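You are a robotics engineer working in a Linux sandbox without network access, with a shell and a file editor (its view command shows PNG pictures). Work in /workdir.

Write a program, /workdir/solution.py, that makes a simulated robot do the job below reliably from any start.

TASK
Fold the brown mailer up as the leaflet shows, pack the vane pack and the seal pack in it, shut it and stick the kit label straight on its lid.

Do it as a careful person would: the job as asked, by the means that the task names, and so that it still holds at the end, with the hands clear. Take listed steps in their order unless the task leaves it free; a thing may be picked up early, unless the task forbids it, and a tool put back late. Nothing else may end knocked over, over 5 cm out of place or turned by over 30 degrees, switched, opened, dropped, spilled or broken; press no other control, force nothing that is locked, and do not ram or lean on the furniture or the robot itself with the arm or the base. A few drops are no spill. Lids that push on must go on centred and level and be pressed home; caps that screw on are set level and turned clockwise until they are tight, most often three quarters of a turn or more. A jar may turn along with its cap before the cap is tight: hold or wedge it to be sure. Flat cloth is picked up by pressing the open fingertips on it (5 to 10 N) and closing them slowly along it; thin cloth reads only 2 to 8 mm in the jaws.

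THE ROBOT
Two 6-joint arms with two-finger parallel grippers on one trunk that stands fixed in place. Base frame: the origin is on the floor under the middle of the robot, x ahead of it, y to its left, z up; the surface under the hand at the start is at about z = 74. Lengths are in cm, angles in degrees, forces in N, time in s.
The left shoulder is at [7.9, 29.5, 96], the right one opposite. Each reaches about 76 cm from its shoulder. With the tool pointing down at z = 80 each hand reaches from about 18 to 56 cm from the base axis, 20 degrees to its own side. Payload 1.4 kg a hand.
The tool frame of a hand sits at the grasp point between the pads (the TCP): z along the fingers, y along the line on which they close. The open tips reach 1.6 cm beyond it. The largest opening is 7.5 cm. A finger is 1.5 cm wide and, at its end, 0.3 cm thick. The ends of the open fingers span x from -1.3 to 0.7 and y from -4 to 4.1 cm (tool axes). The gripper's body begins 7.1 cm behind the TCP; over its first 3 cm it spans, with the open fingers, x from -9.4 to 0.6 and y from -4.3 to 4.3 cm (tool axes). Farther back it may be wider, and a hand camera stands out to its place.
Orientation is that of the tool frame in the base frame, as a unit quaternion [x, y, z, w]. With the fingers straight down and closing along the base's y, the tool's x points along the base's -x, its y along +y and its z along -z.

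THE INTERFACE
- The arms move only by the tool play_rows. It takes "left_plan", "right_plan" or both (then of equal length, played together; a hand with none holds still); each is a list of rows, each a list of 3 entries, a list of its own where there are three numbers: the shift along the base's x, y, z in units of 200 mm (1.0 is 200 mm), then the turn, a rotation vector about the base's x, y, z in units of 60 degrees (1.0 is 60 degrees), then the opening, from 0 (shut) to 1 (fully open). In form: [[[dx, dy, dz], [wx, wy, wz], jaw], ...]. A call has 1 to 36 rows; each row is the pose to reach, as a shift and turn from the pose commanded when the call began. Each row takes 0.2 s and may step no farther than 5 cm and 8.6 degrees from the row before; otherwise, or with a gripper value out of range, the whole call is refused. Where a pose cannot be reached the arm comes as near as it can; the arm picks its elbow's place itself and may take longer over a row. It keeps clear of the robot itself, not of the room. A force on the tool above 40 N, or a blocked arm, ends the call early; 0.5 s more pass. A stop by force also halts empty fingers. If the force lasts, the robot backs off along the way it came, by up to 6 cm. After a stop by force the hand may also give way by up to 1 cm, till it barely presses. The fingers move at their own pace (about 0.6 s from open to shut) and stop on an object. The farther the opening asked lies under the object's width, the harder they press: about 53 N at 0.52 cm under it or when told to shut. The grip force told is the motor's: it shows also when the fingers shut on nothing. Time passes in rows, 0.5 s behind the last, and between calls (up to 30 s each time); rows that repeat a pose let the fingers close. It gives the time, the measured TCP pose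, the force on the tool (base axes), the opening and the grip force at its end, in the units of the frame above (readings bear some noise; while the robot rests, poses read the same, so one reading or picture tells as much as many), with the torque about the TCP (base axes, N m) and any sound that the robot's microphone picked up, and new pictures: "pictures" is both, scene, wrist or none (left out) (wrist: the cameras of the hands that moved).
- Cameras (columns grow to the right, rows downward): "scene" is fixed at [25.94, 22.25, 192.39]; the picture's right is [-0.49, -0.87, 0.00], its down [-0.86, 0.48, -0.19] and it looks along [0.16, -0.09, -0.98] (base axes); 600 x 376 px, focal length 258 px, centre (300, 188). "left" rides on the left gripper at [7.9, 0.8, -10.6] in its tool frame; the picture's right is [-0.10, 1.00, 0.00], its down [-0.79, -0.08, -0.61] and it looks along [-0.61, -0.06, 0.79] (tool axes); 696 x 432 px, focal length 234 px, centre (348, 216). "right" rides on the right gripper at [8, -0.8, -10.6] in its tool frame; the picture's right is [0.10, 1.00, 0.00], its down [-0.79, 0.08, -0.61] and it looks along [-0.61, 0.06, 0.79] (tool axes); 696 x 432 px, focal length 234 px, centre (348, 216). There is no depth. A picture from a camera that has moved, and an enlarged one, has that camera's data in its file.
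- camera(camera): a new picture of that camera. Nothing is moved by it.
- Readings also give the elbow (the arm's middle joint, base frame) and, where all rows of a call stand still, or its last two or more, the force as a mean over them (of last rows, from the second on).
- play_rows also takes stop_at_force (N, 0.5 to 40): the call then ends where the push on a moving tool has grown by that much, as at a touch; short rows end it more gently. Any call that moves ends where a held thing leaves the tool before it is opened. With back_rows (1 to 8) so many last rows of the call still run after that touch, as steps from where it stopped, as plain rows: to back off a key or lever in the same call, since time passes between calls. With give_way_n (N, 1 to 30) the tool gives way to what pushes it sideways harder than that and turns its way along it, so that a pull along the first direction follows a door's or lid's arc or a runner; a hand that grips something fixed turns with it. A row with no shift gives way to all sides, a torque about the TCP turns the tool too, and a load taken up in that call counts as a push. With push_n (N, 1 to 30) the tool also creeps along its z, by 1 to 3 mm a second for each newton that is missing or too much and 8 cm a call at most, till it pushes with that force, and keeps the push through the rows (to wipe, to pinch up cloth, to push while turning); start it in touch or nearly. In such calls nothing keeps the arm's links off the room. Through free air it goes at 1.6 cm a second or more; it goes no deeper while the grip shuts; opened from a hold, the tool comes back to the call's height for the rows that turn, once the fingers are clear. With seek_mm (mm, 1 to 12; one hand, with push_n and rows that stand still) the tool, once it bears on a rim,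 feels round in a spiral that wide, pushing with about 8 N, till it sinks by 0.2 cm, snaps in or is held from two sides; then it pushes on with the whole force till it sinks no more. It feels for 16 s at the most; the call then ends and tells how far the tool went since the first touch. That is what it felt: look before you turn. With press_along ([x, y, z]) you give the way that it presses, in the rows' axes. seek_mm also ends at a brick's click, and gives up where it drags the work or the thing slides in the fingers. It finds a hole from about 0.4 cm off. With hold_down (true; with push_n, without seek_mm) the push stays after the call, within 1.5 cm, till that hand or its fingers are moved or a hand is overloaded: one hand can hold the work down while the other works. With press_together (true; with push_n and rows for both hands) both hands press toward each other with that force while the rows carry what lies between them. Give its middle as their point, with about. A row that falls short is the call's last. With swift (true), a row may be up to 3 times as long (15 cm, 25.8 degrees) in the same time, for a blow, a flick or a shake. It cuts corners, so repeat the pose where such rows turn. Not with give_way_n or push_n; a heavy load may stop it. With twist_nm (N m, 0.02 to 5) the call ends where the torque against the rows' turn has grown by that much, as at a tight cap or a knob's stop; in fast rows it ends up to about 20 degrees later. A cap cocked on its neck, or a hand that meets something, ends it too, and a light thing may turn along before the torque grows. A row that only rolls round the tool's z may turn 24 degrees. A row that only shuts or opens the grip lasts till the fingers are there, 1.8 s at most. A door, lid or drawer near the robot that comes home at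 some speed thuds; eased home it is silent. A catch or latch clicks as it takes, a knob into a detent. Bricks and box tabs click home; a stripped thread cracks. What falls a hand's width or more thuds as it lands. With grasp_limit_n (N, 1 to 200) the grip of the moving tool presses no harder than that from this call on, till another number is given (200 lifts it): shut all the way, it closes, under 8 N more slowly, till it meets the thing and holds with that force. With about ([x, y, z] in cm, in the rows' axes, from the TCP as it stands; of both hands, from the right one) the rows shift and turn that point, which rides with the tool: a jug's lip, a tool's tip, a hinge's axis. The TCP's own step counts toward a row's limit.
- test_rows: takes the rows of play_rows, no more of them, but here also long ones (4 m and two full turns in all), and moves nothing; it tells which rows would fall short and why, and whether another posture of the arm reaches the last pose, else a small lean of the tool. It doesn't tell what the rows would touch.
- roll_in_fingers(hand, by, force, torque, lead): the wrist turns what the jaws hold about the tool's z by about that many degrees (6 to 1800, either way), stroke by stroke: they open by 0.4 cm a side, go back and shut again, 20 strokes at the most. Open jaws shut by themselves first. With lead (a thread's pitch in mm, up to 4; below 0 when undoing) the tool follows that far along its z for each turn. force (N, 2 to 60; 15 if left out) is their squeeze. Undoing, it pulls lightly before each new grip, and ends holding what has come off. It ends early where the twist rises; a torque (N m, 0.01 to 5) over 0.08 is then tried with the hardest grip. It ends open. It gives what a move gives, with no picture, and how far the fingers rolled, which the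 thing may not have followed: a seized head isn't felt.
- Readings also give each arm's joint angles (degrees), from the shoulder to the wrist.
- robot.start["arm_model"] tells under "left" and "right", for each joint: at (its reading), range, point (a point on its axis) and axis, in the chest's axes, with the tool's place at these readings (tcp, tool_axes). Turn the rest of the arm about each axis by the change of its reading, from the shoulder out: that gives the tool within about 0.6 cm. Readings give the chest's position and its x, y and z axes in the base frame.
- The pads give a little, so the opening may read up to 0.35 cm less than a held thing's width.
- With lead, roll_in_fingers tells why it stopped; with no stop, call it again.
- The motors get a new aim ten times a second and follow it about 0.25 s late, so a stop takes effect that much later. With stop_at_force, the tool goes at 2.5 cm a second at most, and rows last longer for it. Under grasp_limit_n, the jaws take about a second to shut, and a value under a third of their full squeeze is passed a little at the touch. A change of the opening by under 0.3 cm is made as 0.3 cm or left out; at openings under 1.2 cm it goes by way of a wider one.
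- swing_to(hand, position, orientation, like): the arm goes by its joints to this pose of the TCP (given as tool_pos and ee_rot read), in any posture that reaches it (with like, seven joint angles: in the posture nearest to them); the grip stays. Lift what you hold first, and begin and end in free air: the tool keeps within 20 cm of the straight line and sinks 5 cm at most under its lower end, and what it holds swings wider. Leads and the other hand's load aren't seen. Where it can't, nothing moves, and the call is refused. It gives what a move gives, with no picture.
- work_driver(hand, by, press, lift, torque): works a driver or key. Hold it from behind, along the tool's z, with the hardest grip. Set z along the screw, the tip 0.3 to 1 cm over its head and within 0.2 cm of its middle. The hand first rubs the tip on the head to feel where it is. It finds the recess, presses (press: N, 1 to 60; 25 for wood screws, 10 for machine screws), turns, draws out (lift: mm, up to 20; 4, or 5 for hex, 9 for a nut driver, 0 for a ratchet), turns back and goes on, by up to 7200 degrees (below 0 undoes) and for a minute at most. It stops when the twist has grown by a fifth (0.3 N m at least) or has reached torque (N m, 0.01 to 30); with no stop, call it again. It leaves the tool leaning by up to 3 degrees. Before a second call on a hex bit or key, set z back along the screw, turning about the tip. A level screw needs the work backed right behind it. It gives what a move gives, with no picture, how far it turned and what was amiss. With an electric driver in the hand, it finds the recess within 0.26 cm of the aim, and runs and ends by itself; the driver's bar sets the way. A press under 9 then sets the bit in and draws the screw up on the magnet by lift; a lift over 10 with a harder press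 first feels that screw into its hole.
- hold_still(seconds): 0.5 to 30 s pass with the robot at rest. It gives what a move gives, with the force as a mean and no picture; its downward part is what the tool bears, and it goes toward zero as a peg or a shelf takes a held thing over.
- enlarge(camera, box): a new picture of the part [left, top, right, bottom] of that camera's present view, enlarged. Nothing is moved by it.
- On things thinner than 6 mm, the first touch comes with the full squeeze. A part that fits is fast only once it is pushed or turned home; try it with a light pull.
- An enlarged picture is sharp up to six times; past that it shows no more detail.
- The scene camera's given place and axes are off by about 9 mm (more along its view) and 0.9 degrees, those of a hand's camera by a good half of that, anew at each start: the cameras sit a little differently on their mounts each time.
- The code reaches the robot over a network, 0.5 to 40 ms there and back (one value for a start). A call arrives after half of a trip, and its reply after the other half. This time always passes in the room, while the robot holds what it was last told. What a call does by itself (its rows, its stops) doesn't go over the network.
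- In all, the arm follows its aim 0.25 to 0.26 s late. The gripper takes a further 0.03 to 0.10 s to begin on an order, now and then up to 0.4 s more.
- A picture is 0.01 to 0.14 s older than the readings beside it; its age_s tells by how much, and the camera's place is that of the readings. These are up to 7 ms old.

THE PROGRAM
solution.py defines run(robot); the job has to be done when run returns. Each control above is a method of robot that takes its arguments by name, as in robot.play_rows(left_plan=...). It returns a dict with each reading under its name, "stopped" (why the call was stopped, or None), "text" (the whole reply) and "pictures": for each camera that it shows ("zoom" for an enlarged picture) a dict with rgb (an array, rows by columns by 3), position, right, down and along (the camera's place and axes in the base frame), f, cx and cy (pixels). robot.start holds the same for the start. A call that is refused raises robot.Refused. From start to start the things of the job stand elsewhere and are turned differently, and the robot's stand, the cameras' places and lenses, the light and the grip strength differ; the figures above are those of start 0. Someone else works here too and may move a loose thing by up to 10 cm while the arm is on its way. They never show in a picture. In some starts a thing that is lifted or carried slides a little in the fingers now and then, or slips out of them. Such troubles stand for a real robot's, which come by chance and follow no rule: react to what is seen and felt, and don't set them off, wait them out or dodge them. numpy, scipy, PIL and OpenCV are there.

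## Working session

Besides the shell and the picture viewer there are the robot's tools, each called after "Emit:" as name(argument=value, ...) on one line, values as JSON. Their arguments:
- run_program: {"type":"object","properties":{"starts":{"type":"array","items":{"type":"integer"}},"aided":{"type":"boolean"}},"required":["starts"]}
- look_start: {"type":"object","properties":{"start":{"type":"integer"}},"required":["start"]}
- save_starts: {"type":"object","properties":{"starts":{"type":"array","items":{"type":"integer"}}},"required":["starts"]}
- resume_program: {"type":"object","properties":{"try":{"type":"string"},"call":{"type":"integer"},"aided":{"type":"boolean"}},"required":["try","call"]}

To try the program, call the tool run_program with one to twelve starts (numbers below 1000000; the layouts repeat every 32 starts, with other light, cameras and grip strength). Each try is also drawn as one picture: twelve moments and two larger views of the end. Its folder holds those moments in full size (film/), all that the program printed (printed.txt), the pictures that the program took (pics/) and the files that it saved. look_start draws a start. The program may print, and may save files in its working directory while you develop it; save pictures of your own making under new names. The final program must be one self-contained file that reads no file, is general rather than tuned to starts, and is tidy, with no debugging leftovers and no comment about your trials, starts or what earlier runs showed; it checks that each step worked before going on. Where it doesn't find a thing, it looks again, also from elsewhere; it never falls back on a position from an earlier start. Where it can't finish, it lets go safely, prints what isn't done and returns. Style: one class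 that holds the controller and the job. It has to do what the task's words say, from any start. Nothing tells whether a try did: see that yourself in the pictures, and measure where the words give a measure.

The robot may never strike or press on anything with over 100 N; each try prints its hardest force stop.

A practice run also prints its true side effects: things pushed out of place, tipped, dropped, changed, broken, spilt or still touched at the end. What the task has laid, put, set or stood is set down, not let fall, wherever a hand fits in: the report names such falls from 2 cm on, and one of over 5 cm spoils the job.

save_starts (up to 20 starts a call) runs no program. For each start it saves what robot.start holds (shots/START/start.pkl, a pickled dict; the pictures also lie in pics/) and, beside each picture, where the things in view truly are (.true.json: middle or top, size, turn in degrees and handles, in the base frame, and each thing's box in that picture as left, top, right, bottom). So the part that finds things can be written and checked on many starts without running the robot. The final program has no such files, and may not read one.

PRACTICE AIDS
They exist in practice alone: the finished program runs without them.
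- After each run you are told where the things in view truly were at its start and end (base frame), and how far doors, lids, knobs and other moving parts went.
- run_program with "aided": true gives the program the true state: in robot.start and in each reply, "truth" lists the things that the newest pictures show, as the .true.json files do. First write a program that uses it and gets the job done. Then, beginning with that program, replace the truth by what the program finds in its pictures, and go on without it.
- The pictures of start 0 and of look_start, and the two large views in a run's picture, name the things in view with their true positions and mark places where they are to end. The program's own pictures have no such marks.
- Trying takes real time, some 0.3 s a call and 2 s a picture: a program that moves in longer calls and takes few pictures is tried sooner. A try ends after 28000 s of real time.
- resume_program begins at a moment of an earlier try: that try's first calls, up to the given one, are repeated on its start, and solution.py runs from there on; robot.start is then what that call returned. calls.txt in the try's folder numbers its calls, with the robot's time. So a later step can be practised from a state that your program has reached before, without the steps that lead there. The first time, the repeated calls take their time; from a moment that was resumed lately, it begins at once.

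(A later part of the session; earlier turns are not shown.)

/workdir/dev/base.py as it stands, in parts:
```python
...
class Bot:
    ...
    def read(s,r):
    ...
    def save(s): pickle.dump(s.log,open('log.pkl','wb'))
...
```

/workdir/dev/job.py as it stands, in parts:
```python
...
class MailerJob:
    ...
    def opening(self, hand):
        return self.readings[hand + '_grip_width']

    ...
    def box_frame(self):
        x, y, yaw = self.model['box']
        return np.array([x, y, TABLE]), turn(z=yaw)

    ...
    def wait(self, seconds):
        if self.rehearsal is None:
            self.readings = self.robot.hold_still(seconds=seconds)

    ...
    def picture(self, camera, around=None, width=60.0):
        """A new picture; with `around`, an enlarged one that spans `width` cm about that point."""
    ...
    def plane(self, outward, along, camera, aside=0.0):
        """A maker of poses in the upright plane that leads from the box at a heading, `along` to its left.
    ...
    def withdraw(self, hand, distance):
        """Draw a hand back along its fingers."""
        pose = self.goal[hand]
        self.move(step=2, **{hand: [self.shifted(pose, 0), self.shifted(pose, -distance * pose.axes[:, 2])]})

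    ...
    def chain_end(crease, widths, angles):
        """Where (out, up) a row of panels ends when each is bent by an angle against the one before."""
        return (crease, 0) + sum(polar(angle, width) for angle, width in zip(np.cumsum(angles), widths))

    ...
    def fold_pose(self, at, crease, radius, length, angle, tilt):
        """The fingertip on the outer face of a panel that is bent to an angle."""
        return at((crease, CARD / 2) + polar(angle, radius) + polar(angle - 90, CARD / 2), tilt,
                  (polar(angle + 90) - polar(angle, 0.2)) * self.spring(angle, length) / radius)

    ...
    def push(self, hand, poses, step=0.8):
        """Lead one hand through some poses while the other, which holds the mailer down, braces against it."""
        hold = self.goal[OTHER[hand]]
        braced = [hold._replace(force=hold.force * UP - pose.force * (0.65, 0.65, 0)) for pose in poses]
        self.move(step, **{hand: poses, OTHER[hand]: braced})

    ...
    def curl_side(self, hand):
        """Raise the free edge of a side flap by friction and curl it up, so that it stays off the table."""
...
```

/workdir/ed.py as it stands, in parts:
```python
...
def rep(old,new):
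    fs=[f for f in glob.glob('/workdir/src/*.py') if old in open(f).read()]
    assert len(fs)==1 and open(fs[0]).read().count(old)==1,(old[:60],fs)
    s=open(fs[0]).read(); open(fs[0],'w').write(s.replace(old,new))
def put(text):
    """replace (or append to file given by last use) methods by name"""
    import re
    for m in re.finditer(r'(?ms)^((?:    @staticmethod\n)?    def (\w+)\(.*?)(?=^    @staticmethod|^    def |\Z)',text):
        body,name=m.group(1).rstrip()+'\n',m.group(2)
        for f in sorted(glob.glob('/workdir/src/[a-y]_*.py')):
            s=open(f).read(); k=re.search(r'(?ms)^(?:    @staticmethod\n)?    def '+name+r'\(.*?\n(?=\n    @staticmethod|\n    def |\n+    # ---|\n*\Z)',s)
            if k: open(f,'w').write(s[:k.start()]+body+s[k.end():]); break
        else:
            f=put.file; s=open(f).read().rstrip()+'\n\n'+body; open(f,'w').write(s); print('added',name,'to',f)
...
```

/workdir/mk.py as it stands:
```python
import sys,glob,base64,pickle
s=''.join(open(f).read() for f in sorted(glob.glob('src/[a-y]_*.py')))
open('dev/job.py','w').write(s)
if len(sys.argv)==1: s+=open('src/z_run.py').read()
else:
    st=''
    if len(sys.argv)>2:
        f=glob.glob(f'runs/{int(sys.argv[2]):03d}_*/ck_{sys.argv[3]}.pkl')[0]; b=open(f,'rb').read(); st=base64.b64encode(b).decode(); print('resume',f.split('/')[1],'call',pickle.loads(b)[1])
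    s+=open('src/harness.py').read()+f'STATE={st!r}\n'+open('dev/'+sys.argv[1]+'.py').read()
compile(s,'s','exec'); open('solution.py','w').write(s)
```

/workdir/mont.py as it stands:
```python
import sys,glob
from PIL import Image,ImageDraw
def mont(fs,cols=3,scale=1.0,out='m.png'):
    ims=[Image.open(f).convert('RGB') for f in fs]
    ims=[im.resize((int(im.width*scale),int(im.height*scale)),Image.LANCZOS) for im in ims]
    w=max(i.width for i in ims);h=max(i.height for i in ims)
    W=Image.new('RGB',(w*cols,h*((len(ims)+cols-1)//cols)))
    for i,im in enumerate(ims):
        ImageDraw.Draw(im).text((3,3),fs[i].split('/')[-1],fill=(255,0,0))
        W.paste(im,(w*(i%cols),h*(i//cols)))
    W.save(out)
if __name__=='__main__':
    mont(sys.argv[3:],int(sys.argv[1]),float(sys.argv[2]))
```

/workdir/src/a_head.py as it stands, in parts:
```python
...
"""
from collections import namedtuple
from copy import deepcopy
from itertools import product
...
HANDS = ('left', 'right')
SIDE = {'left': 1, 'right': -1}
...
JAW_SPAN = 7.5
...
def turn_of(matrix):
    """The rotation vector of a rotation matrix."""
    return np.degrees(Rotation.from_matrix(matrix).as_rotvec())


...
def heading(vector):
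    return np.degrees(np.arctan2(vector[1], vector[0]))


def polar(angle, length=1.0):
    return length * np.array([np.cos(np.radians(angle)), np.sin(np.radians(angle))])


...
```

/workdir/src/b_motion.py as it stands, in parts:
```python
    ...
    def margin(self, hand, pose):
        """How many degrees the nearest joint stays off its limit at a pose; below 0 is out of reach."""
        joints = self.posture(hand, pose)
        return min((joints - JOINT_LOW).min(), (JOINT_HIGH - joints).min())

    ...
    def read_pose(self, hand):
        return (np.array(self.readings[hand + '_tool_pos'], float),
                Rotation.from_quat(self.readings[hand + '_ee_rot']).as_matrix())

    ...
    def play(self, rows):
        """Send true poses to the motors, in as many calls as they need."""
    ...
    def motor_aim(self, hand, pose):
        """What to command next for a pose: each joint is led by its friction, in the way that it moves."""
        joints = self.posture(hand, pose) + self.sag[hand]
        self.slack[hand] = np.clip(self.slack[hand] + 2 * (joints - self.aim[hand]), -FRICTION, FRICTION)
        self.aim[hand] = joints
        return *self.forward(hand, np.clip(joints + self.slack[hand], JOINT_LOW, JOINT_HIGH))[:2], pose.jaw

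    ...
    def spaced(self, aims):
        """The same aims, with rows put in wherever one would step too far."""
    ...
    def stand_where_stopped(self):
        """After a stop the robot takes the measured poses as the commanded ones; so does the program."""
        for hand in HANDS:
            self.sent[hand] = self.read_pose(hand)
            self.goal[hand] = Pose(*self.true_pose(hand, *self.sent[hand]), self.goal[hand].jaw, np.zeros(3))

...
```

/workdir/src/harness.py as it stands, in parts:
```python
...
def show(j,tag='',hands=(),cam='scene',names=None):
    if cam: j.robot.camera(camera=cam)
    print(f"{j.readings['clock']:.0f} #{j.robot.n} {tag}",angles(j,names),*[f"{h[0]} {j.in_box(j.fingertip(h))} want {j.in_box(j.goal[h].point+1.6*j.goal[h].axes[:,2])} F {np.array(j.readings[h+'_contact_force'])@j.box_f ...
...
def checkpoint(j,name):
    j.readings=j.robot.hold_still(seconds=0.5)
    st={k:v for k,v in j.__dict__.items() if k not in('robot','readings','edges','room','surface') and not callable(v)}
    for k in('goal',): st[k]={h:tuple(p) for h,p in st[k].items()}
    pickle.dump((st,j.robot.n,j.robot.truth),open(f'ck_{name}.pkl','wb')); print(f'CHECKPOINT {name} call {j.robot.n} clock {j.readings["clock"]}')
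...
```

View /workdir/m.png

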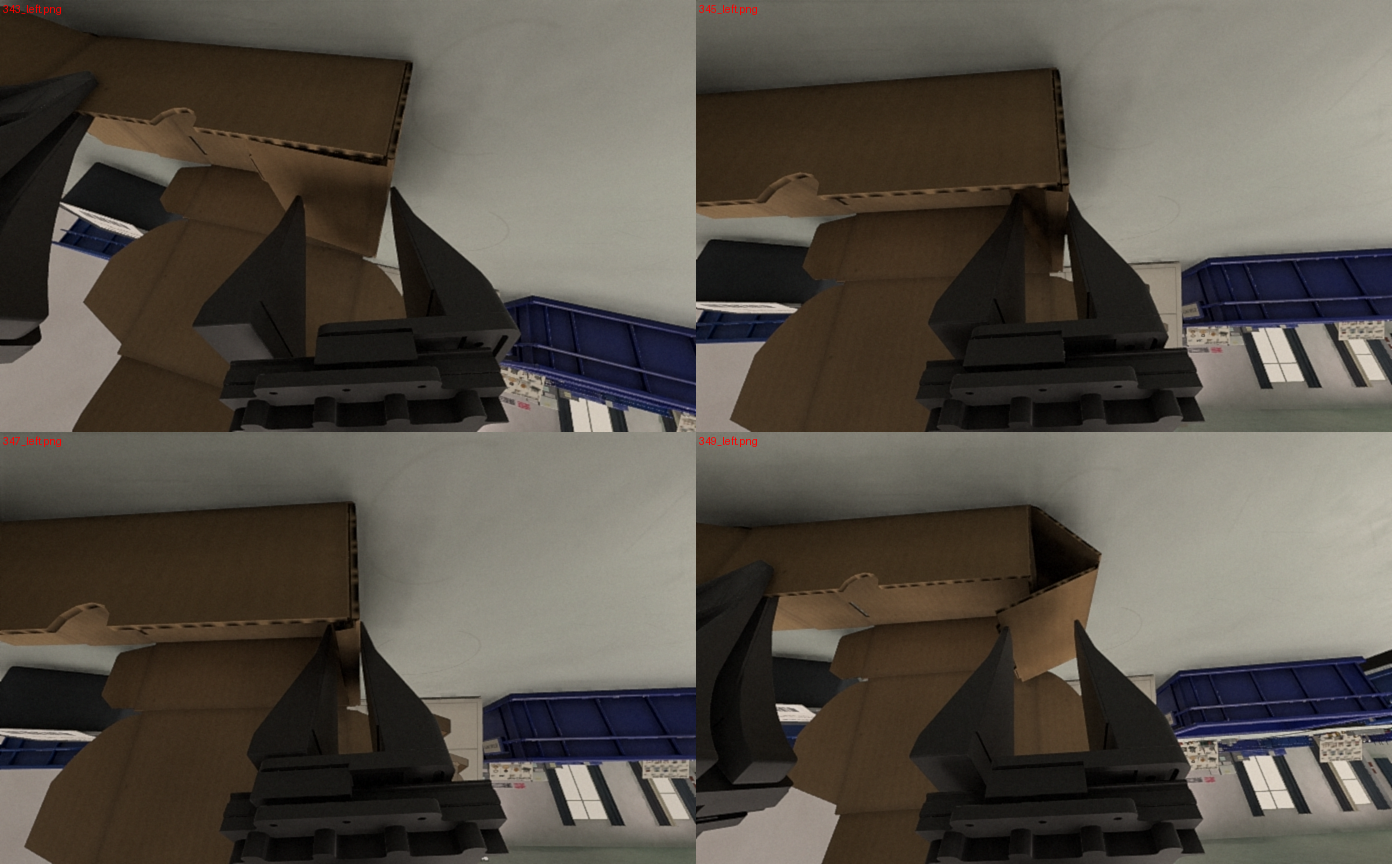

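```bash
cd /workdir && cat > o.sh <<'E'
#!/bin/bash
# usage: o.sh [width] [tail lines]; prints the newest run's out.txt
f=$(ls -d runs/*/ | tail -1); echo $f; cut -c1-${1:-200} $f/out.txt | tail -${2:-45}
E
cat > dev/x18.py <<'E'
def experiment(j):
    hand='left'; N=['left outer','left top','left inner','left front ear','left back ear']
    def nt(t,pic=False):
        j.wait(.5); show(j,t,(hand,),cam='right',names=N); print('   grip',j.readings['left_grasp_force'])
        if pic: Image.fromarray(j.picture('right',j.box_frame()[0]+j.box_frame()[1]@(-9,0,2.5),14)['rgb']).save(f'z_{t}.png')
    j.note=lambda *a,**k:None
    j.curl_side(hand)
    self=j
    at = self.plane(90 + 90 * SIDE[hand], 0, SIDE[hand], 25)
    def raised(angle): return self.fold_pose(at, 9.8, 5, 12.5, angle, 55)
    def astride(outer, inner, force):
        across = np.subtract(outer, inner)
        return at(np.add(outer, inner) / 2, -heading(across), force, jaw=np.linalg.norm(across) / JAW_SPAN, face=0)
    def rolled(bend):
        inner = self.chain_end(9.8, (6.67, 0.68, 4.4), (90, bend / 2, bend / 2)) + polar(bend, 0.3)
        return astride((9.95, min(5.2, inner[1])), inner, (-4, -3 * np.sin(np.radians(bend))))
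    self.push(hand, [at((19, 1.2), 55), at((15.2, 1.1), 55)] + [raised(angle) for angle in range(22, 93, 10)], 1)
    self.push(hand, [astride((11.2, 5.3), (10, 7.5), (-3.5, 0)), astride((11, 5.4), (9, 9.5), (-3, 0)), rolled(40)], 0.7)
    self.push(hand, [rolled(bend) for bend in range(50, 141, 10)], 0.8)
    nt('140',1); checkpoint(j,'140')
    for w in (3,2.2,1.8,1.5,1.2,0):
        self.push(hand,[at((9.95-max(w,1)/2,2.5),0,(-3,0),jaw=w/7.5,face=0)]*4); nt(f'w{w}',w in(1.8,0))
    for f in ((-3,6),(3,0),(-8,0),(0,-14)):
        self.push(hand,[at((9.45,2.5),0,f,face=0)]*4); nt(f'f{f}')
    for w in (2,1.6,0,2,0):
        self.push(hand,[at((9.45,1.5),0,(-3,-5),jaw=w/7.5,face=0)]*5); nt(f'deep{w}',w==0)
E
python mk.py x18 76 ears
```

```text
resume 076_start5 call 280
```

Emit:
resume_program(try="076_start5", call=280, aided=true)

```text
start 5: the program ran to its end; ended at 517 s after 30 calls; force stops 0; side effects: sk box front is still touched; sk box left side is still touched; sk box left inner is still touched; picture: runs/077_start5/film.png
truly, at the start (base frame, cm): brown mailer middle [38.9, -1.4, 74.1], turned -93.0 degrees; vane pack middle [37.3, 35.7, 74.9], turned -81.0 degrees; brown mailer inside top [39.3, -1.4, 74.3], turned -93.0 degrees; seal pack middle [53.7, 22.4, 74.8], turned 74.0 degrees; kit label middle [55.7, -31.2, 81.5], turned -119.0 degrees; brown mailer right front ear middle [29.1, -13.2, 74.1], turned to -0.0 degrees (shut 90.0, open 0.0); brown mailer right outer wall middle [38.3, -14.4, 74.1], turned to 0.0 degrees (shut 90.0, open 0.0); brown mailer right wall top middle [38.2, -18.0, 74.1], turned to 0.0 degrees (shut 90.0, open 0.0); brown mailer front wall middle [29.6, -0.9, 74.1], turned to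 0.0 degrees (shut 90.0, open 0.0); brown mailer right inner wall middle [38.0, -21.5, 74.1], turned to 0.0 degrees (shut 90.0, open 0.0); brown mailer right back ear middle [47.6, -14.0, 74.1], turned to 0.0 degrees (shut 90.0, open 0.0); brown mailer back wall middle [48.3, -1.8, 74.1], turned to -0.0 degrees (shut 90.0, open 0.0); brown mailer left front ear middle [30.2, 11.3, 74.1], turned to -0.0 degrees (shut 90.0, open 0.0); brown mailer left outer wall middle [39.5, 11.7, 74.1], turned to 0.0 degrees (shut 90.0, open 0.0); brown mailer right lid wing middle [57.1, -13.3, 74.1], turned to 0.0 degrees (shut 90.0, open 0.0); brown mailer lid middle [57.5, -2.2, 74.1], turned to -0.0 degrees (shut 90.0, open 0.0)
truly, at the end (base frame, cm): brown mailer middle [41.9, -4.2, 74.2], turned -91.0 degrees; vane pack middle [28.5, 54.1, 74.9], turned -180.0 degrees; brown mailer inside top [42.3, -4.2, 74.3], turned -91.0 degrees; seal pack middle [39.8, 54.2, 74.8], turned 0.0 degrees; kit label middle [55.7, -31.2, 81.5], turned -119.0 degrees; brown mailer left inner wall middle [42.1, 4.9, 77.7], turned to 109.4 degrees (shut 90.0, open 0.0); brown mailer left outer wall middle [42.2, 5.6, 77.4], turned to 89.9 degrees (shut 90.0, open 0.0); brown mailer left wall top middle [42.2, 5.3, 80.8], turned to 69.3 degrees (shut 90.0, open 0.0); brown mailer left front ear middle [38.7, 5.4, 77.4], turned to 89.6 degrees (shut 90.0, open 0.0); brown mailer left back ear middle [45.8, 5.2, 77.5], turned to 89.6 degrees (shut 90.0, open 0.0); brown mailer right front ear middle [34.7, -16.2, 77.3], turned to -15.0 degrees (shut 90.0, open 0.0); brown mailer front wall middle [35.7, -4.0, 77.4], turned to 88.9 degrees (shut 90.0, open 0.0); brown mailer right outer wall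 middle [41.6, -17.3, 74.2], turned to 0.2 degrees (shut 90.0, open 0.0); brown mailer left lid wing middle [49.2, 6.7, 86.7], turned to 0.1 degrees (shut 90.0, open 0.0); brown mailer back wall middle [48.3, -4.4, 77.4], turned to 86.0 degrees (shut 90.0, open 0.0); brown mailer right wall top middle [41.5, -20.9, 74.2], turned to 0.2 degrees (shut 90.0, open 0.0)
truly, parts that move: brown mailer right front ear turns from 90 (shut) to 0 (open) degrees: -0 at the start, -15.1 to -0 on the way, -15 at the end; brown mailer right outer wall turns from 90 (shut) to 0 (open) degrees: 0 at the start, 0 to 0.3 on the way, 0.2 at the end; brown mailer right wall top turns from 90 (shut) to 0 (open) degrees: 0 at the start, 0 to 0.3 on the way, 0.2 at the end; brown mailer front wall turns from 90 (shut) to 0 (open) degrees: 0 at the start, 0 to 89.9 on the way, 88.9 at the end; brown mailer right inner wall turns from 90 (shut) to 0 (open) degrees: 0 at the start, 0 to 0 on the way, -0 at the end; brown mailer right back ear turns from 90 (shut) to 0 (open) degrees: 0 at the start, -18.2 to 0 on the way, -17.8 at the end; brown mailer back wall turns from 90 (shut) to 0 (open) degrees: -0 at the start, -0 to 89 on the way, 86 at the end; brown mailer left front ear turns from 90 (shut) to 0 (open) degrees: -0 at the start, -12.5 to 172 on the way, 89.6 at the end
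```

```bash
cd /workdir && ./o.sh; python mont.py 2 1 runs/077*/z_*.png
```

```text
runs/077_start5/
502 #290 140 lo=90 lt=99 li=26 lfe=92 lbe=90 box [41.8, -4.2] -91.0 tilt 0 l [-7.28 -0.24  4.74] want [-8.03 -0.    3.72] F [-2.13 -2.78  6.6 ] w 3.92
   grip 1.7
CHECKPOINT 140 call 294 clock 504.5
508 #297 w3 lo=90 lt=97 li=52 lfe=90 lbe=90 box [41.8, -4.2] -92.0 tilt 0 l [-7.74  0.5   3.45] want [-8.45 -0.    2.5 ] F [-1.91 -0.88  5.  ] w 3.04
   grip 2.8
510 #300 w2.2 lo=90 lt=91 li=70 lfe=91 lbe=90 box [41.8, -4.2] -92.0 tilt 0 l [-8.13  0.56  3.44] want [-8.85  0.    2.5 ] F [-2.41 -0.88  1.6 ] w 2.2
   grip 2.7
512 #303 w1.8 lo=90 lt=87 li=77 lfe=91 lbe=90 box [41.8, -4.2] -92.0 tilt 0 l [-8.27  0.57  3.45] want [-9.05  0.    2.5 ] F [-1.2  -0.29  2.3 ] w 1.89
   grip 8.0
516 #309 w1.5 lo=90 lt=83 li=83 lfe=91 lbe=90 box [41.8, -4.2] -92.0 tilt 0 l [-8.29  0.57  3.45] want [-9.2  0.   2.5] F [-1.5   0.41  1.6 ] w 1.76
   grip 27.0
   >> stopped in row 3 (left hand): the held thing left the tool; the commanded pose is now the measured one
EXC RuntimeError('a move was cut short (stopped in row 3 (left hand): the held thing left the tool; the commanded pose is now the measured one)') [('experiment', 1393), ('push', 1197), ('move', 295), 
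real 82 cpu 2
```

View /workdir/m.png

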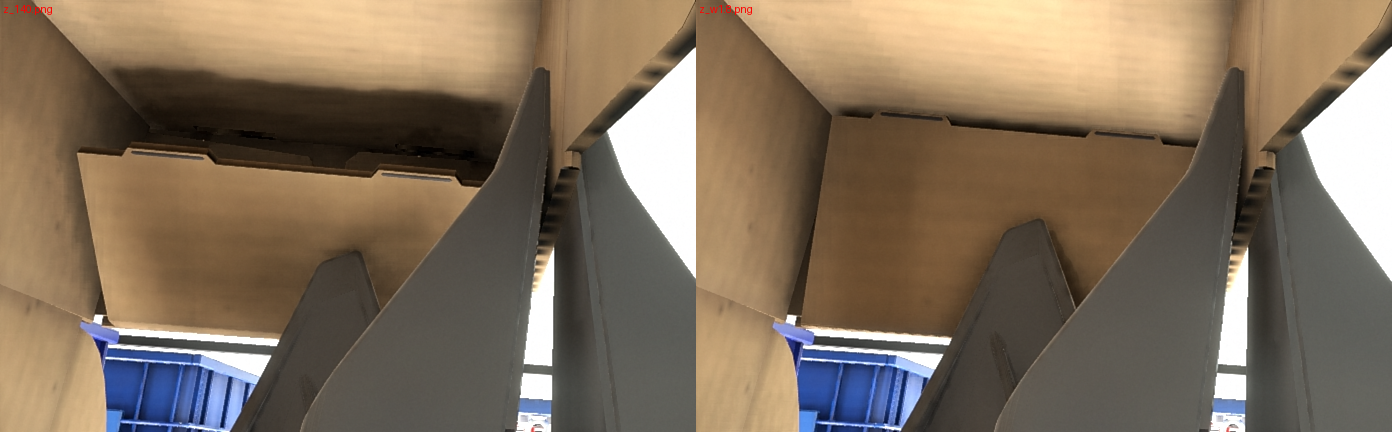

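```bash
cd /workdir && python - <<'E'
from ed import *
put('''    def play(self, rows, **options):
        """Send true poses to the motors, in as many calls as they need."""
        if min(self.margin(hand, poses[-1]) for hand, poses in rows.items()) < -4:
            raise RuntimeError('a pose is out of reach')
        aims = {hand: [self.motor_aim(hand, pose) for pose in poses] for hand, poses in rows.items()}
        while any(aims.values()):
            aims = self.spaced(aims)
            plans = {hand: [[((point - self.sent[hand][0]) / 20).tolist(),
                             (turn_of(axes @ self.sent[hand][1].T) / 60).tolist(), float(np.clip(jaw, 0, 1))]
                            for point, axes, jaw in aims[hand][:36]] for hand in aims}
            count = min(next((index for index, row in enumerate(plan) if np.linalg.norm(row[1]) > 2.7), len(plan))
                        for plan in plans.values())
            self.readings = self.robot.play_rows(**{hand + '_plan': plan[:count] for hand, plan in plans.items()}, **options)
            stop = self.readings['stopped']
            if stop and 'left the tool' in stop:
                count = max(int(re.search(r'row (\\d+)', stop).group(1)) - 1, 0)
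                self.sent = {hand: self.read_pose(hand) for hand in HANDS}
            elif stop or 'out of reach' in self.readings['text']:
                self.stand_where_stopped()
                raise RuntimeError(f'a move was cut short ({stop or "out of reach"})')
            else:
                self.sent.update({hand: aims[hand][count - 1][:2] for hand in aims})
            aims = {hand: aims[hand][count:] for hand in aims}
        self.goal.update({hand: poses[-1] for hand, poses in rows.items()})

    def squeeze(self, hand, force=200):
        """Shut a hand's jaws where they are; from now on they press with this force at most."""
        self.goal[hand] = self.goal[hand]._replace(jaw=0.0)
        if self.rehearsal is None:
            self.play({hand: [self.goal[hand]] * 4}, grasp_limit_n=force)
''') if 0 else None
put.file='/workdir/src/b_motion.py'
import re
s=open('ed.py').read()
E
python - <<'E'
import sys; sys.path.insert(0,'/workdir')
from ed import *
put.file='/workdir/src/b_motion.py'
put('''    def play(self, rows, **options):
        """Send true poses to the motors, in as many calls as they need."""
        if min(self.margin(hand, poses[-1]) for hand, poses in rows.items()) < -4:
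            raise RuntimeError('a pose is out of reach')
        aims = {hand: [self.motor_aim(hand, pose) for pose in poses] for hand, poses in rows.items()}
        while any(aims.values()):
            aims = self.spaced(aims)
            plans = {hand: [[((point - self.sent[hand][0]) / 20).tolist(),
                             (turn_of(axes @ self.sent[hand][1].T) / 60).tolist(), float(np.clip(jaw, 0, 1))]
                            for point, axes, jaw in aims[hand][:36]] for hand in aims}
            count = min(next((index for index, row in enumerate(plan) if np.linalg.norm(row[1]) > 2.7), len(plan))
                        for plan in plans.values())
            self.readings = self.robot.play_rows(**{hand + '_plan': plan[:count] for hand, plan in plans.items()}, **options)
            stop = self.readings['stopped']
            if stop and 'left the tool' in stop:
                count = max(int(re.search(r'row (\\d+)', stop).group(1)) - 1, 0)
                self.sent = {hand: self.read_pose(hand) for hand in HANDS}
            elif stop or 'out of reach' in self.readings['text']:
                self.stand_where_stopped()
                raise RuntimeError(f'a move was cut short ({stop or "out of reach"})')
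            else:
                self.sent.update({hand: aims[hand][count - 1][:2] for hand in aims})
            aims = {hand: aims[hand][count:] for hand in aims}
        self.goal.update({hand: poses[-1] for hand, poses in rows.items()})

    def squeeze(self, hand, force=200):
        """Shut a hand's jaws where they are; from now on they press with this force at most."""
        self.goal[hand] = self.goal[hand]._replace(jaw=0.0)
        if self.rehearsal is None:
            self.play({hand: [self.goal[hand]] * 4}, grasp_limit_n=force)
''')
rep('from collections import namedtuple\n','import re\nfrom collections import namedtuple\n')
E
cat > dev/x18.py <<'E'
def experiment(j):
    hand='left'; N=['left outer','left top','left inner','left front ear','left back ear']
    def nt(t,pic=False):
        j.wait(.5); show(j,t,(hand,),cam='right',names=N); print('   grip',j.readings['left_grasp_force'])
        if pic: Image.fromarray(j.picture('right',j.box_frame()[0]+j.box_frame()[1]@(-9,0,2.5),14)['rgb']).save(f'z_{t}.png')
    self=j
    at = self.plane(90 + 90 * SIDE[hand], 0, SIDE[hand], 25)
    for w,z,f in ((4.5,3,-2),(4.2,2,-4),(3.2,1.3,-5),(2.3,1.3,-4)):
        self.push(hand,[at((9.95-w/2,z),0,(-3,f),jaw=w/7.5,face=0)]*3); nt(f'w{w}')
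    self.push(hand,[at((9.3,1.3),0,(-3,-3),jaw=2.3/7.5,face=0)])
    for f in (12,20,35,200,12):
        j.squeeze(hand,f); nt(f's{f}',f in (20,200))
    self.push(hand,[at((9.3,1.5),0,(0,0),jaw=3/7.5,face=0)]*4); nt('open',1)
E
python mk.py x18 77 140
```

```text
added squeeze to /workdir/src/b_motion.py
resume 077_start5 call 294
```

Emit:
resume_program(try="077_start5", call=294, aided=true)

```text
start 5: the program ran to its end; ended at 534 s after 40 calls; force stops 0; side effects: sk box front is still touched; picture: runs/078_start5/film.png
truly, at the start (base frame, cm): brown mailer middle [38.9, -1.4, 74.1], turned -93.0 degrees; vane pack middle [37.3, 35.7, 74.9], turned -81.0 degrees; brown mailer inside top [39.3, -1.4, 74.3], turned -93.0 degrees; seal pack middle [53.7, 22.4, 74.8], turned 74.0 degrees; kit label middle [55.7, -31.2, 81.5], turned -119.0 degrees; brown mailer right front ear middle [29.1, -13.2, 74.1], turned to -0.0 degrees (shut 90.0, open 0.0); brown mailer right outer wall middle [38.3, -14.4, 74.1], turned to 0.0 degrees (shut 90.0, open 0.0); brown mailer right wall top middle [38.2, -18.0, 74.1], turned to 0.0 degrees (shut 90.0, open 0.0); brown mailer front wall middle [29.6, -0.9, 74.1], turned to 0.0 degrees (shut 90.0, open 0.0); brown mailer right inner wall middle [38.0, -21.5, 74.1], turned to 0.0 degrees (shut 90.0, open 0.0); brown mailer right back ear middle [47.6, -14.0, 74.1], turned to 0.0 degrees (shut 90.0, open 0.0); brown mailer back wall middle [48.3, -1.8, 74.1], turned to -0.0 degrees (shut 90.0, open 0.0); brown mailer left front ear middle [30.2, 11.3, 74.1], turned to -0.0 degrees (shut 90.0, open 0.0); brown mailer left outer wall middle [39.5, 11.7, 74.1], turned to 0.0 degrees (shut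 90.0, open 0.0); brown mailer right lid wing middle [57.1, -13.3, 74.1], turned to 0.0 degrees (shut 90.0, open 0.0); brown mailer lid middle [57.5, -2.2, 74.1], turned to -0.0 degrees (shut 90.0, open 0.0)
truly, at the end (base frame, cm): brown mailer middle [41.8, -4.2, 74.2], turned -91.0 degrees; vane pack middle [28.5, 54.1, 74.9], turned -180.0 degrees; brown mailer inside top [42.2, -4.2, 74.3], turned -91.0 degrees; seal pack middle [39.8, 54.2, 74.8], turned 0.0 degrees; kit label middle [55.7, -31.2, 81.5], turned -119.0 degrees; brown mailer left front ear middle [38.6, 5.4, 77.3], turned to 89.6 degrees (shut 90.0, open 0.0); brown mailer left outer wall middle [42.0, 5.6, 77.4], turned to 89.7 degrees (shut 90.0, open 0.0); brown mailer left inner wall middle [42.0, 4.9, 77.6], turned to 101.2 degrees (shut 90.0, open 0.0); brown mailer left wall top middle [42.0, 5.3, 80.7], turned to 78.1 degrees (shut 90.0, open 0.0); brown mailer left back ear middle [45.6, 5.2, 77.5], turned to 89.5 degrees (shut 90.0, open 0.0); brown mailer right front ear middle [34.6, -16.2, 77.3], turned to -15.0 degrees (shut 90.0, open 0.0); brown mailer front wall middle [35.6, -4.1, 77.4], turned to 89.1 degrees (shut 90.0, open 0.0); brown mailer right outer wall middle [41.5, -17.3, 74.2], turned to 0.2 degrees (shut 90.0, open 0.0); brown mailer right wall top middle [41.4, -20.9, 74.2], turned to 0.2 degrees (shut 90.0, open 0.0); brown mailer back wall middle [48.2, -4.3, 77.4], turned to 86.1 degrees (shut 90.0, open 0.0); brown mailer left lid wing middle [49.0, 6.8, 86.7], turned to 0.1 degrees (shut 90.0, open 0.0)
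truly, parts that move: brown mailer right front ear turns from 90 (shut) to 0 (open) degrees: -0 at the start, -15.1 to -0 on the way, -15 at the end; brown mailer right outer wall turns from 90 (shut) to 0 (open) degrees: 0 at the start, 0 to 0.3 on the way, 0.2 at the end; brown mailer right wall top turns from 90 (shut) to 0 (open) degrees: 0 at the start, 0 to 0.2 on the way, 0.2 at the end; brown mailer front wall turns from 90 (shut) to 0 (open) degrees: 0 at the start, 0 to 89.7 on the way, 89.1 at the end; brown mailer right inner wall turns from 90 (shut) to 0 (open) degrees: 0 at the start, 0 to 0 on the way, 0 at the end; brown mailer right back ear turns from 90 (shut) to 0 (open) degrees: 0 at the start, -17.8 to 0 on the way, -17.8 at the end; brown mailer back wall turns from 90 (shut) to 0 (open) degrees: -0 at the start, -0 to 89 on the way, 86.1 at the end; brown mailer left front ear turns from 90 (shut) to 0 (open) degrees: -0 at the start, -0 to 92.1 on the way, 89.6 at the end
```

```bash
cd /workdir && ./o.sh
```

```text
runs/078_start5/
508 #297 w4.5 lo=90 lt=99 li=32 lfe=92 lbe=90 box [41.8, -4.2] -91.0 tilt 0 l [-6.99  0.21  3.77] want [-7.7  0.   3. ] F [-1.4   0.01  5.2 ] w 4.49
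   grip 2.0
510 #300 w4.2 lo=90 lt=99 li=43 lfe=92 lbe=90 box [41.8, -4.2] -91.0 tilt 0 l [-7.13  0.25  2.58] want [-7.85  0.    2.  ] F [-1.41 -0.99  4.9 ] w 4.2
   grip 1.5
512 #303 w3.2 lo=90 lt=99 li=57 lfe=91 lbe=90 box [41.8, -4.2] -91.0 tilt 0 l [-7.6   0.19  1.53] want [-8.35  0.    1.3 ] F [-2.5  -0.17  3.9 ] w 3.23
   grip 1.6
514 #306 w2.3 lo=89 lt=91 li=72 lfe=90 lbe=90 box [41.8, -4.2] -91.0 tilt 0 l [-8.03  0.22  1.61] want [-8.8  0.   1.3] F [-0.98  1.71  2.6 ] w 2.44
   grip 14.3
518 #310 s12 lo=89 lt=88 li=77 lfe=90 lbe=89 box [41.8, -4.2] -91.0 tilt 0 l [-8.13  0.26  1.63] want [-9.3  0.   1.3] F [0.01 0.8  2.6 ] w 2.33
   grip 8.8
521 #313 s20 lo=89 lt=84 li=82 lfe=90 lbe=90 box [41.8, -4.2] -91.0 tilt 0 l [-8.17  0.26  1.64] want [-9.3  0.   1.3] F [-0.09  0.7   2.3 ] w 2.18
   grip 15.8
524 #319 s35 lo=90 lt=71 li=109 lfe=90 lbe=90 box [41.8, -4.2] -91.0 tilt 0 l [-8.77  0.24  1.59] want [-9.3  0.   1.3] F [-1.08  1.71  2.9 ] w 0.88
   grip 35.4
527 #322 s200 lo=90 lt=71 li=109 lfe=90 lbe=90 box [41.8, -4.2] -91.0 tilt 0 l [-8.77  0.23  1.59] want [-9.3  0.   1.3] F [0.02 2.3  3.  ] w 0.88
   grip 35.5
530 #328 s12 lo=90 lt=71 li=109 lfe=90 lbe=90 box [41.8, -4.2] -91.0 tilt 0 l [-8.78  0.22  1.59] want [-9.3  0.   1.3] F [-1.68  1.72  3.1 ] w 0.88
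   grip 34.9
533 #331 open lo=90 lt=78 li=101 lfe=90 lbe=90 box [41.8, -4.2] -91.0 tilt 0 l [-9.67 -0.14  1.43] want [-9.3  0.   1.5] F [0.9  0.09 1.1 ] w 2.97
   grip 0.1
real 54 cpu 2
```

```bash
cd /workdir && cat >> dev/x18.py <<'E'
    Image.fromarray(j.picture('right',j.box_frame()[0]+j.box_frame()[1]@(-9,0,2.5),14)['rgb']).save(f'z_1.png')
    j.withdraw(hand,8)
    self.push(hand,[at((9,9),50,up=1.5)],2)
    for f in (5,10,16,22):
        self.push(hand,[at((8.7,6.8),50,(0,-f),up=1.5)]*2); nt(f'top{f}'); print([l for l in j.readings['text'].split('\n') if 'sound' in l or 'click' in l])
    self.push(hand,[at((9,9),50,up=1.5)],2); nt('off',1)
    print(j.readings.keys())
E
python - <<'E'
s=open('/workdir/dev/x18.py').read()
s=s.replace("for w,z,f in ((4.5,3,-2),(4.2,2,-4),(3.2,1.3,-5),(2.3,1.3,-4)):\n        self.push(hand,[at((9.95-w/2,z),0,(-3,f),jaw=w/7.5,face=0)]*3); nt(f'w{w}')","self.push(hand,[at((9.95-w/2,z),0,(-3,f),jaw=w/7.5,face=0) for w,z,f in ((4.5,3,-2),(4.2,2,-4),(3.2,1.3,-5),(2.3,1.3,-4))]); nt('in')")
s=s.replace("for f in (12,20,35,200,12):","for f in (200,):")
open('/workdir/dev/x18.py','w').write(s)
E
python mk.py x18 77 140
```

```text
resume 077_start5 call 294
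```

Emit:
resume_program(try="077_start5", call=294, aided=true)

```text
start 5: the program ran to its end; ended at 536 s after 41 calls; force stops 0; side effects: sk box front is still touched; sk box left inner is still touched; picture: runs/079_start5/film.png
truly, at the start (base frame, cm): brown mailer middle [38.9, -1.4, 74.1], turned -93.0 degrees; vane pack middle [37.3, 35.7, 74.9], turned -81.0 degrees; brown mailer inside top [39.3, -1.4, 74.3], turned -93.0 degrees; seal pack middle [53.7, 22.4, 74.8], turned 74.0 degrees; kit label middle [55.7, -31.2, 81.5], turned -119.0 degrees; brown mailer right front ear middle [29.1, -13.2, 74.1], turned to -0.0 degrees (shut 90.0, open 0.0); brown mailer right outer wall middle [38.3, -14.4, 74.1], turned to 0.0 degrees (shut 90.0, open 0.0); brown mailer right wall top middle [38.2, -18.0, 74.1], turned to 0.0 degrees (shut 90.0, open 0.0); brown mailer front wall middle [29.6, -0.9, 74.1], turned to 0.0 degrees (shut 90.0, open 0.0); brown mailer right inner wall middle [38.0, -21.5, 74.1], turned to 0.0 degrees (shut 90.0, open 0.0); brown mailer right back ear middle [47.6, -14.0, 74.1], turned to 0.0 degrees (shut 90.0, open 0.0); brown mailer back wall middle [48.3, -1.8, 74.1], turned to -0.0 degrees (shut 90.0, open 0.0); brown mailer left front ear middle [30.2, 11.3, 74.1], turned to -0.0 degrees (shut 90.0, open 0.0); brown mailer left outer wall middle [39.5, 11.7, 74.1], turned to 0.0 degrees (shut 90.0, open 0.0); brown mailer right lid wing middle [57.1, -13.3, 74.1], turned to 0.0 degrees (shut 90.0, open 0.0); brown mailer lid middle [57.5, -2.2, 74.1], turned to -0.0 degrees (shut 90.0, open 0.0)
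truly, at the end (base frame, cm): brown mailer middle [41.9, -4.0, 74.2], turned -91.0 degrees; vane pack middle [28.5, 54.1, 74.9], turned -180.0 degrees; brown mailer inside top [42.3, -4.0, 74.3], turned -91.0 degrees; seal pack middle [39.8, 54.2, 74.8], turned 0.0 degrees; kit label middle [55.7, -31.2, 81.5], turned -119.0 degrees; brown mailer left inner wall middle [42.0, 6.7, 80.7], turned to 63.4 degrees (shut 90.0, open 0.0); brown mailer left wall top middle [42.0, 9.8, 79.6], turned to 50.3 degrees (shut 90.0, open 0.0); brown mailer right front ear middle [34.8, -16.1, 77.2], turned to -15.0 degrees (shut 90.0, open 0.0); brown mailer left front ear middle [38.5, 5.2, 77.3], turned to 96.2 degrees (shut 90.0, open 0.0); brown mailer left outer wall middle [42.0, 7.9, 76.7], turned to 51.3 degrees (shut 90.0, open 0.0); brown mailer left back ear middle [45.6, 5.6, 77.5], turned to 87.0 degrees (shut 90.0, open 0.0); brown mailer front wall middle [35.6, -3.9, 77.4], turned to 88.5 degrees (shut 90.0, open 0.0); brown mailer left lid wing middle [49.0, 7.1, 86.7], turned to 0.1 degrees (shut 90.0, open 0.0); brown mailer right outer wall middle [41.8, -17.1, 74.2], turned to 0.4 degrees (shut 90.0, open 0.0); brown mailer lid middle [48.9, -4.1, 86.6], turned to 0.1 degrees (shut 90.0, open 0.0); brown mailer right wall top middle [41.7, -20.7, 74.2], turned to 0.2 degrees (shut 90.0, open 0.0)
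truly, parts that move: brown mailer right front ear turns from 90 (shut) to 0 (open) degrees: -0 at the start, -15 to -0 on the way, -15 at the end; brown mailer right outer wall turns from 90 (shut) to 0 (open) degrees: 0 at the start, 0 to 0.4 on the way, 0.4 at the end; brown mailer right wall top turns from 90 (shut) to 0 (open) degrees: 0 at the start, 0 to 0.2 on the way, 0.2 at the end; brown mailer front wall turns from 90 (shut) to 0 (open) degrees: 0 at the start, 0 to 89 on the way, 88.5 at the end; brown mailer right inner wall turns from 90 (shut) to 0 (open) degrees: 0 at the start, 0 to 0 on the way, 0 at the end; brown mailer right back ear turns from 90 (shut) to 0 (open) degrees: 0 at the start, -17.7 to 0 on the way, -17.7 at the end; brown mailer back wall turns from 90 (shut) to 0 (open) degrees: -0 at the start, -0 to 86.6 on the way, 86.6 at the end; brown mailer left front ear turns from 90 (shut) to 0 (open) degrees: -0 at the start, -0 to 117.3 on the way, 96.2 at the end
```

```bash
cd /workdir && ./o.sh 300; grep -i -c click runs/079*/calls.txt;  python mont.py 2 1 runs/079*/z_{s200,off}.png
```

```text
runs/079_start5/
   >> stopped in row 6 (left hand): the held thing left the tool; the commanded pose is now the measured one
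510 #298 in lo=89 lt=86 li=80 lfe=90 lbe=89 box [41.9, -4.2] -91.0 tilt 0 l [-8.12  0.04  1.58] want [-8.8  0.   1.3] F [-2.3   0.12  3.4 ] w 2.33
   grip 1.3
   >> stopped in row 1 (left hand): the held thing left the tool; the commanded pose is now the measured one
514 #303 s200 lo=90 lt=68 li=112 lfe=90 lbe=90 box [41.9, -4.0] -91.0 tilt 0 l [-8.9   0.03  1.4 ] want [-9.3  0.   1.3] F [-1.29  1.01  2.5 ] w 0.84
   grip 58.9
518 #309 open lo=89 lt=74 li=95 lfe=90 lbe=90 box [41.9, -4.0] -91.0 tilt 0 l [-9.21  0.03  1.4 ] want [-9.3  0.   1.5] F [ 1.71  1.08 -0.5 ] w 3.06
   grip 0.8
527 #320 top5 lo=58 lt=50 li=68 lfe=100 lbe=108 box [41.9, -4.0] -91.0 tilt 0 l [-7.18  0.5   7.03] want [-7.95 -0.    5.36] F [-3.11 -1.27 10.4 ] w 0.0
   grip 41.5
[]
529 #323 top10 lo=59 lt=47 li=71 lfe=108 lbe=114 box [41.9, -4.0] -91.0 tilt 0 l [-7.05  0.35  6.76] want [-7.95 -0.    5.36] F [-0.82 -2.09 13.2 ] w 0.0
   grip 41.7
[]
531 #326 top16 lo=60 lt=43 li=75 lfe=111 lbe=117 box [41.9, -4.0] -91.0 tilt 0 l [-6.94  0.19  6.45] want [-7.95 -0.    5.36] F [-1.72 -2.08 19.3 ] w 0.0
   grip 41.4
[]
533 #329 top22 lo=62 lt=40 li=78 lfe=117 lbe=123 box [41.9, -4.0] -91.0 tilt 0 l [-6.93 -0.3   5.72] want [-7.95 -0.    5.36] F [-2.2   0.02 23.3 ] w 0.0
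   grip 42.7
[]
535 #332 off lo=51 lt=50 li=63 lfe=96 lbe=87 box [41.9, -4.0] -91.0 tilt 0 l [-7.68  0.44  8.1 ] want [-8.25  0.    7.56] F [ 0.63  2.89 -2.2 ] w 0.0
   grip 41.5
dict_keys(['stopped', 'text', 'clock', 'left_tool_pos', 'left_ee_rot', 'left_contact_force', 'left_mean force', 'left_ft_torque', 'left_grip_width', 'left_grasp_force', 'left_joint angles', 'left_elbow', 'right_tool_pos', 'right_ee_rot', 'right_contact_force', 'right_mean force', 'right_ft_torque', 
real 62 cpu 2
0
```

View /workdir/m.png

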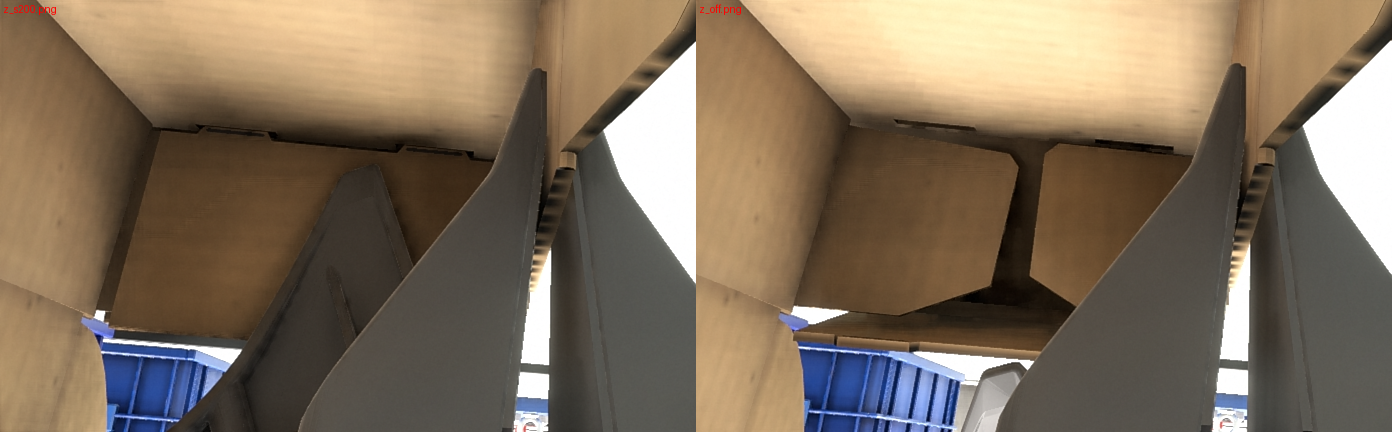

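```bash
cd /workdir && grep -h -i "thud\|click\|sound\|heard" runs/*/out.txt runs/*/printed.txt 2>/dev/null | cut -c1-150 | sort | uniq -c | head -5; cat > dev/x18.py <<'E'
def experiment(j):
    hand='left'; N=['left outer','left top','left inner']
    def nt(t,pic=False):
        j.wait(.5); show(j,t+f' grip {j.readings["left_grasp_force"]}',(hand,),cam='right',names=N)
        if pic: Image.fromarray(j.picture('right',j.box_frame()[0]+j.box_frame()[1]@(-9,0,1.5),10)['rgb']).save(f'z_{t}.png')
    self=j
    at = self.plane(90 + 90 * SIDE[hand], 0, SIDE[hand], 25)
    self.push(hand,[at((9.95-w/2,z),0,(-3,f),jaw=w/7.5,face=0) for w,z,f in ((4.5,3,-2),(4.2,2.3,-4),(3.2,1.8,-4),(2.6,1.8,-3))]+[at((9.2,2),0,(-1,0),jaw=2.6/7.5,face=0)])
    j.squeeze(hand); nt('hard')
    w=j.opening(hand)/7.5
    self.push(hand,[at((9.2,2),0,(-1,0),jaw=w,face=0)]*3); nt('light',1)
    for f in (6,12,18):
        self.push(hand,[at((9.2,1),0,(-1,-f),jaw=w,face=0)]*2); nt(f'down{f}')
    self.push(hand,[at((9.2,1.5),0,(0,0),jaw=w,face=0)]+[at((9.2,1.5),0,(0,0),jaw=2.5/7.5,face=0)]*3); nt('open',1)
    j.withdraw(hand,8)
    self.push(hand,[at((9,9),50,up=1.5)],2); nt('clear')
    for f in (3,10,20):
        self.push(hand,[at((8.7,6.8),50,(0,-f),up=1.5)]*2); nt(f'top{f}')
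    self.push(hand,[at((9,9),50,up=1.5)],2); nt('off',1)
E
python mk.py x18 77 140
```

```text
resume 077_start5 call 294
```

Emit:
resume_program(try="077_start5", call=294, aided=true)

```text
start 5: the program ran to its end; ended at 539 s after 44 calls; force stops 0; side effects: sk box front is still touched; picture: runs/080_start5/film.png
truly, at the start (base frame, cm): brown mailer middle [38.9, -1.4, 74.1], turned -93.0 degrees; vane pack middle [37.3, 35.7, 74.9], turned -81.0 degrees; brown mailer inside top [39.3, -1.4, 74.3], turned -93.0 degrees; seal pack middle [53.7, 22.4, 74.8], turned 74.0 degrees; kit label middle [55.7, -31.2, 81.5], turned -119.0 degrees; brown mailer right front ear middle [29.1, -13.2, 74.1], turned to -0.0 degrees (shut 90.0, open 0.0); brown mailer right outer wall middle [38.3, -14.4, 74.1], turned to 0.0 degrees (shut 90.0, open 0.0); brown mailer right wall top middle [38.2, -18.0, 74.1], turned to 0.0 degrees (shut 90.0, open 0.0); brown mailer front wall middle [29.6, -0.9, 74.1], turned to 0.0 degrees (shut 90.0, open 0.0); brown mailer right inner wall middle [38.0, -21.5, 74.1], turned to 0.0 degrees (shut 90.0, open 0.0); brown mailer right back ear middle [47.6, -14.0, 74.1], turned to 0.0 degrees (shut 90.0, open 0.0); brown mailer back wall middle [48.3, -1.8, 74.1], turned to -0.0 degrees (shut 90.0, open 0.0); brown mailer left front ear middle [30.2, 11.3, 74.1], turned to -0.0 degrees (shut 90.0, open 0.0); brown mailer left outer wall middle [39.5, 11.7, 74.1], turned to 0.0 degrees (shut 90.0, open 0.0); brown mailer right lid wing middle [57.1, -13.3, 74.1], turned to 0.0 degrees (shut 90.0, open 0.0); brown mailer lid middle [57.5, -2.2, 74.1], turned to -0.0 degrees (shut 90.0, open 0.0)
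truly, at the end (base frame, cm): brown mailer middle [41.8, -4.1, 74.2], turned -91.0 degrees; vane pack middle [28.5, 54.1, 74.9], turned -180.0 degrees; brown mailer inside top [42.2, -4.1, 74.3], turned -91.0 degrees; seal pack middle [39.8, 54.2, 74.8], turned 0.0 degrees; kit label middle [55.7, -31.2, 81.5], turned -119.0 degrees; brown mailer left wall top middle [41.9, 5.4, 80.6], turned to 94.1 degrees (shut 90.0, open 0.0); brown mailer left outer wall middle [41.9, 5.8, 77.4], turned to 89.6 degrees (shut 90.0, open 0.0); brown mailer left inner wall middle [41.9, 5.1, 77.4], turned to 85.2 degrees (shut 90.0, open 0.0); brown mailer right front ear middle [34.7, -16.1, 77.3], turned to -15.0 degrees (shut 90.0, open 0.0); brown mailer left front ear middle [38.4, 5.5, 77.3], turned to 89.5 degrees (shut 90.0, open 0.0); brown mailer left back ear middle [45.4, 5.4, 77.4], turned to 89.5 degrees (shut 90.0, open 0.0); brown mailer front wall middle [35.6, -4.0, 77.4], turned to 89.1 degrees (shut 90.0, open 0.0); brown mailer left lid wing middle [48.5, 7.0, 86.7], turned to 0.1 degrees (shut 90.0, open 0.0); brown mailer right outer wall middle [41.6, -17.2, 74.2], turned to 0.2 degrees (shut 90.0, open 0.0); brown mailer right wall top middle [41.6, -20.8, 74.2], turned to 0.2 degrees (shut 90.0, open 0.0); brown mailer lid middle [48.3, -4.2, 86.6], turned to 0.1 degrees (shut 90.0, open 0.0)
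truly, parts that move: brown mailer right front ear turns from 90 (shut) to 0 (open) degrees: -0 at the start, -15 to -0 on the way, -15 at the end; brown mailer right outer wall turns from 90 (shut) to 0 (open) degrees: 0 at the start, 0 to 0.3 on the way, 0.2 at the end; brown mailer right wall top turns from 90 (shut) to 0 (open) degrees: 0 at the start, 0 to 0.2 on the way, 0.2 at the end; brown mailer front wall turns from 90 (shut) to 0 (open) degrees: 0 at the start, 0 to 89.1 on the way, 89.1 at the end; brown mailer right inner wall turns from 90 (shut) to 0 (open) degrees: 0 at the start, 0 to 0 on the way, 0 at the end; brown mailer right back ear turns from 90 (shut) to 0 (open) degrees: 0 at the start, -17.7 to 0 on the way, -17.7 at the end; brown mailer back wall turns from 90 (shut) to 0 (open) degrees: -0 at the start, -0 to 88 on the way, 88 at the end; brown mailer left front ear turns from 90 (shut) to 0 (open) degrees: -0 at the start, -0 to 92.1 on the way, 89.5 at the end
```

```bash
cd /workdir && ./o.sh 200
```

```text
runs/080_start5/
509 #298 hard grip 58.7 lo=90 lt=70 li=110 box [41.8, -4.2] -91.0 tilt 0 l [-8.96  0.36  2.63] want [-9.2  0.   2. ] F [-0.1  0.4  0.8] w 0.86
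512 #301 light grip 58.9 lo=90 lt=75 li=105 box [41.8, -4.1] -91.0 tilt 0 l [-9.    0.29  2.6 ] want [-9.2  0.   2. ] F [-0.29  0.6   0.4 ] w 0.86
516 #307 down6 grip 59.7 lo=90 lt=75 li=105 box [41.8, -4.1] -91.0 tilt 0 l [-8.97  0.17  2.32] want [-9.2  0.   1. ] F [ 0.7   0.09 13.7 ] w 0.86
518 #310 down12 grip 59.1 lo=90 lt=75 li=105 box [41.8, -4.1] -91.0 tilt 0 l [-9.    0.11  2.18] want [-9.2  0.   1. ] F [ 0.69 -0.81 18.8 ] w 0.86
520 #313 down18 grip 58.5 lo=90 lt=75 li=105 box [41.8, -4.1] -91.0 tilt 0 l [-8.9  -0.08  1.99] want [-9.2  0.   1. ] F [-1.42 -2.19 25.1 ] w 0.86
522 #316 open grip 0.0 lo=90 lt=79 li=101 box [41.8, -4.1] -91.0 tilt 0 l [-9.1   0.35  2.55] want [-9.2  0.   1.5] F [-0.81 -0.99  1.  ] w 2.44
529 #323 clear grip 44.9 lo=90 lt=79 li=100 box [41.8, -4.1] -91.0 tilt 0 l [-8.2   0.01  7.59] want [-8.25  0.    7.56] F [ 1.   -0.01  0.9 ] w 0.0
   >> heard: click, click
531 #326 top3 grip 45.7 lo=90 lt=83 li=96 box [41.8, -4.1] -91.0 tilt 0 l [-7.3  -0.11  6.44] want [-7.95 -0.    5.36] F [-0.2  0.   6.7] w 0.0
533 #329 top10 grip 44.9 lo=90 lt=88 li=91 box [41.8, -4.1] -91.0 tilt 0 l [-7.35 -0.2   6.1 ] want [-7.95 -0.    5.36] F [-0.83 -3.09 13.6 ] w 0.0
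535 #332 top20 grip 44.9 lo=90 lt=94 li=86 box [41.8, -4.1] -91.0 tilt 0 l [-7.41 -0.57  5.63] want [-7.95 -0.    5.36] F [-0.32 -2.3  20.5 ] w 0.0
538 #335 off grip 45.7 lo=90 lt=94 li=85 box [41.8, -4.1] -91.0 tilt 0 l [-8.14 -0.    8.02] want [-8.25  0.    7.56] F [-0.19  0.5  -1.4 ] w 0.0
real 70 cpu 2
```

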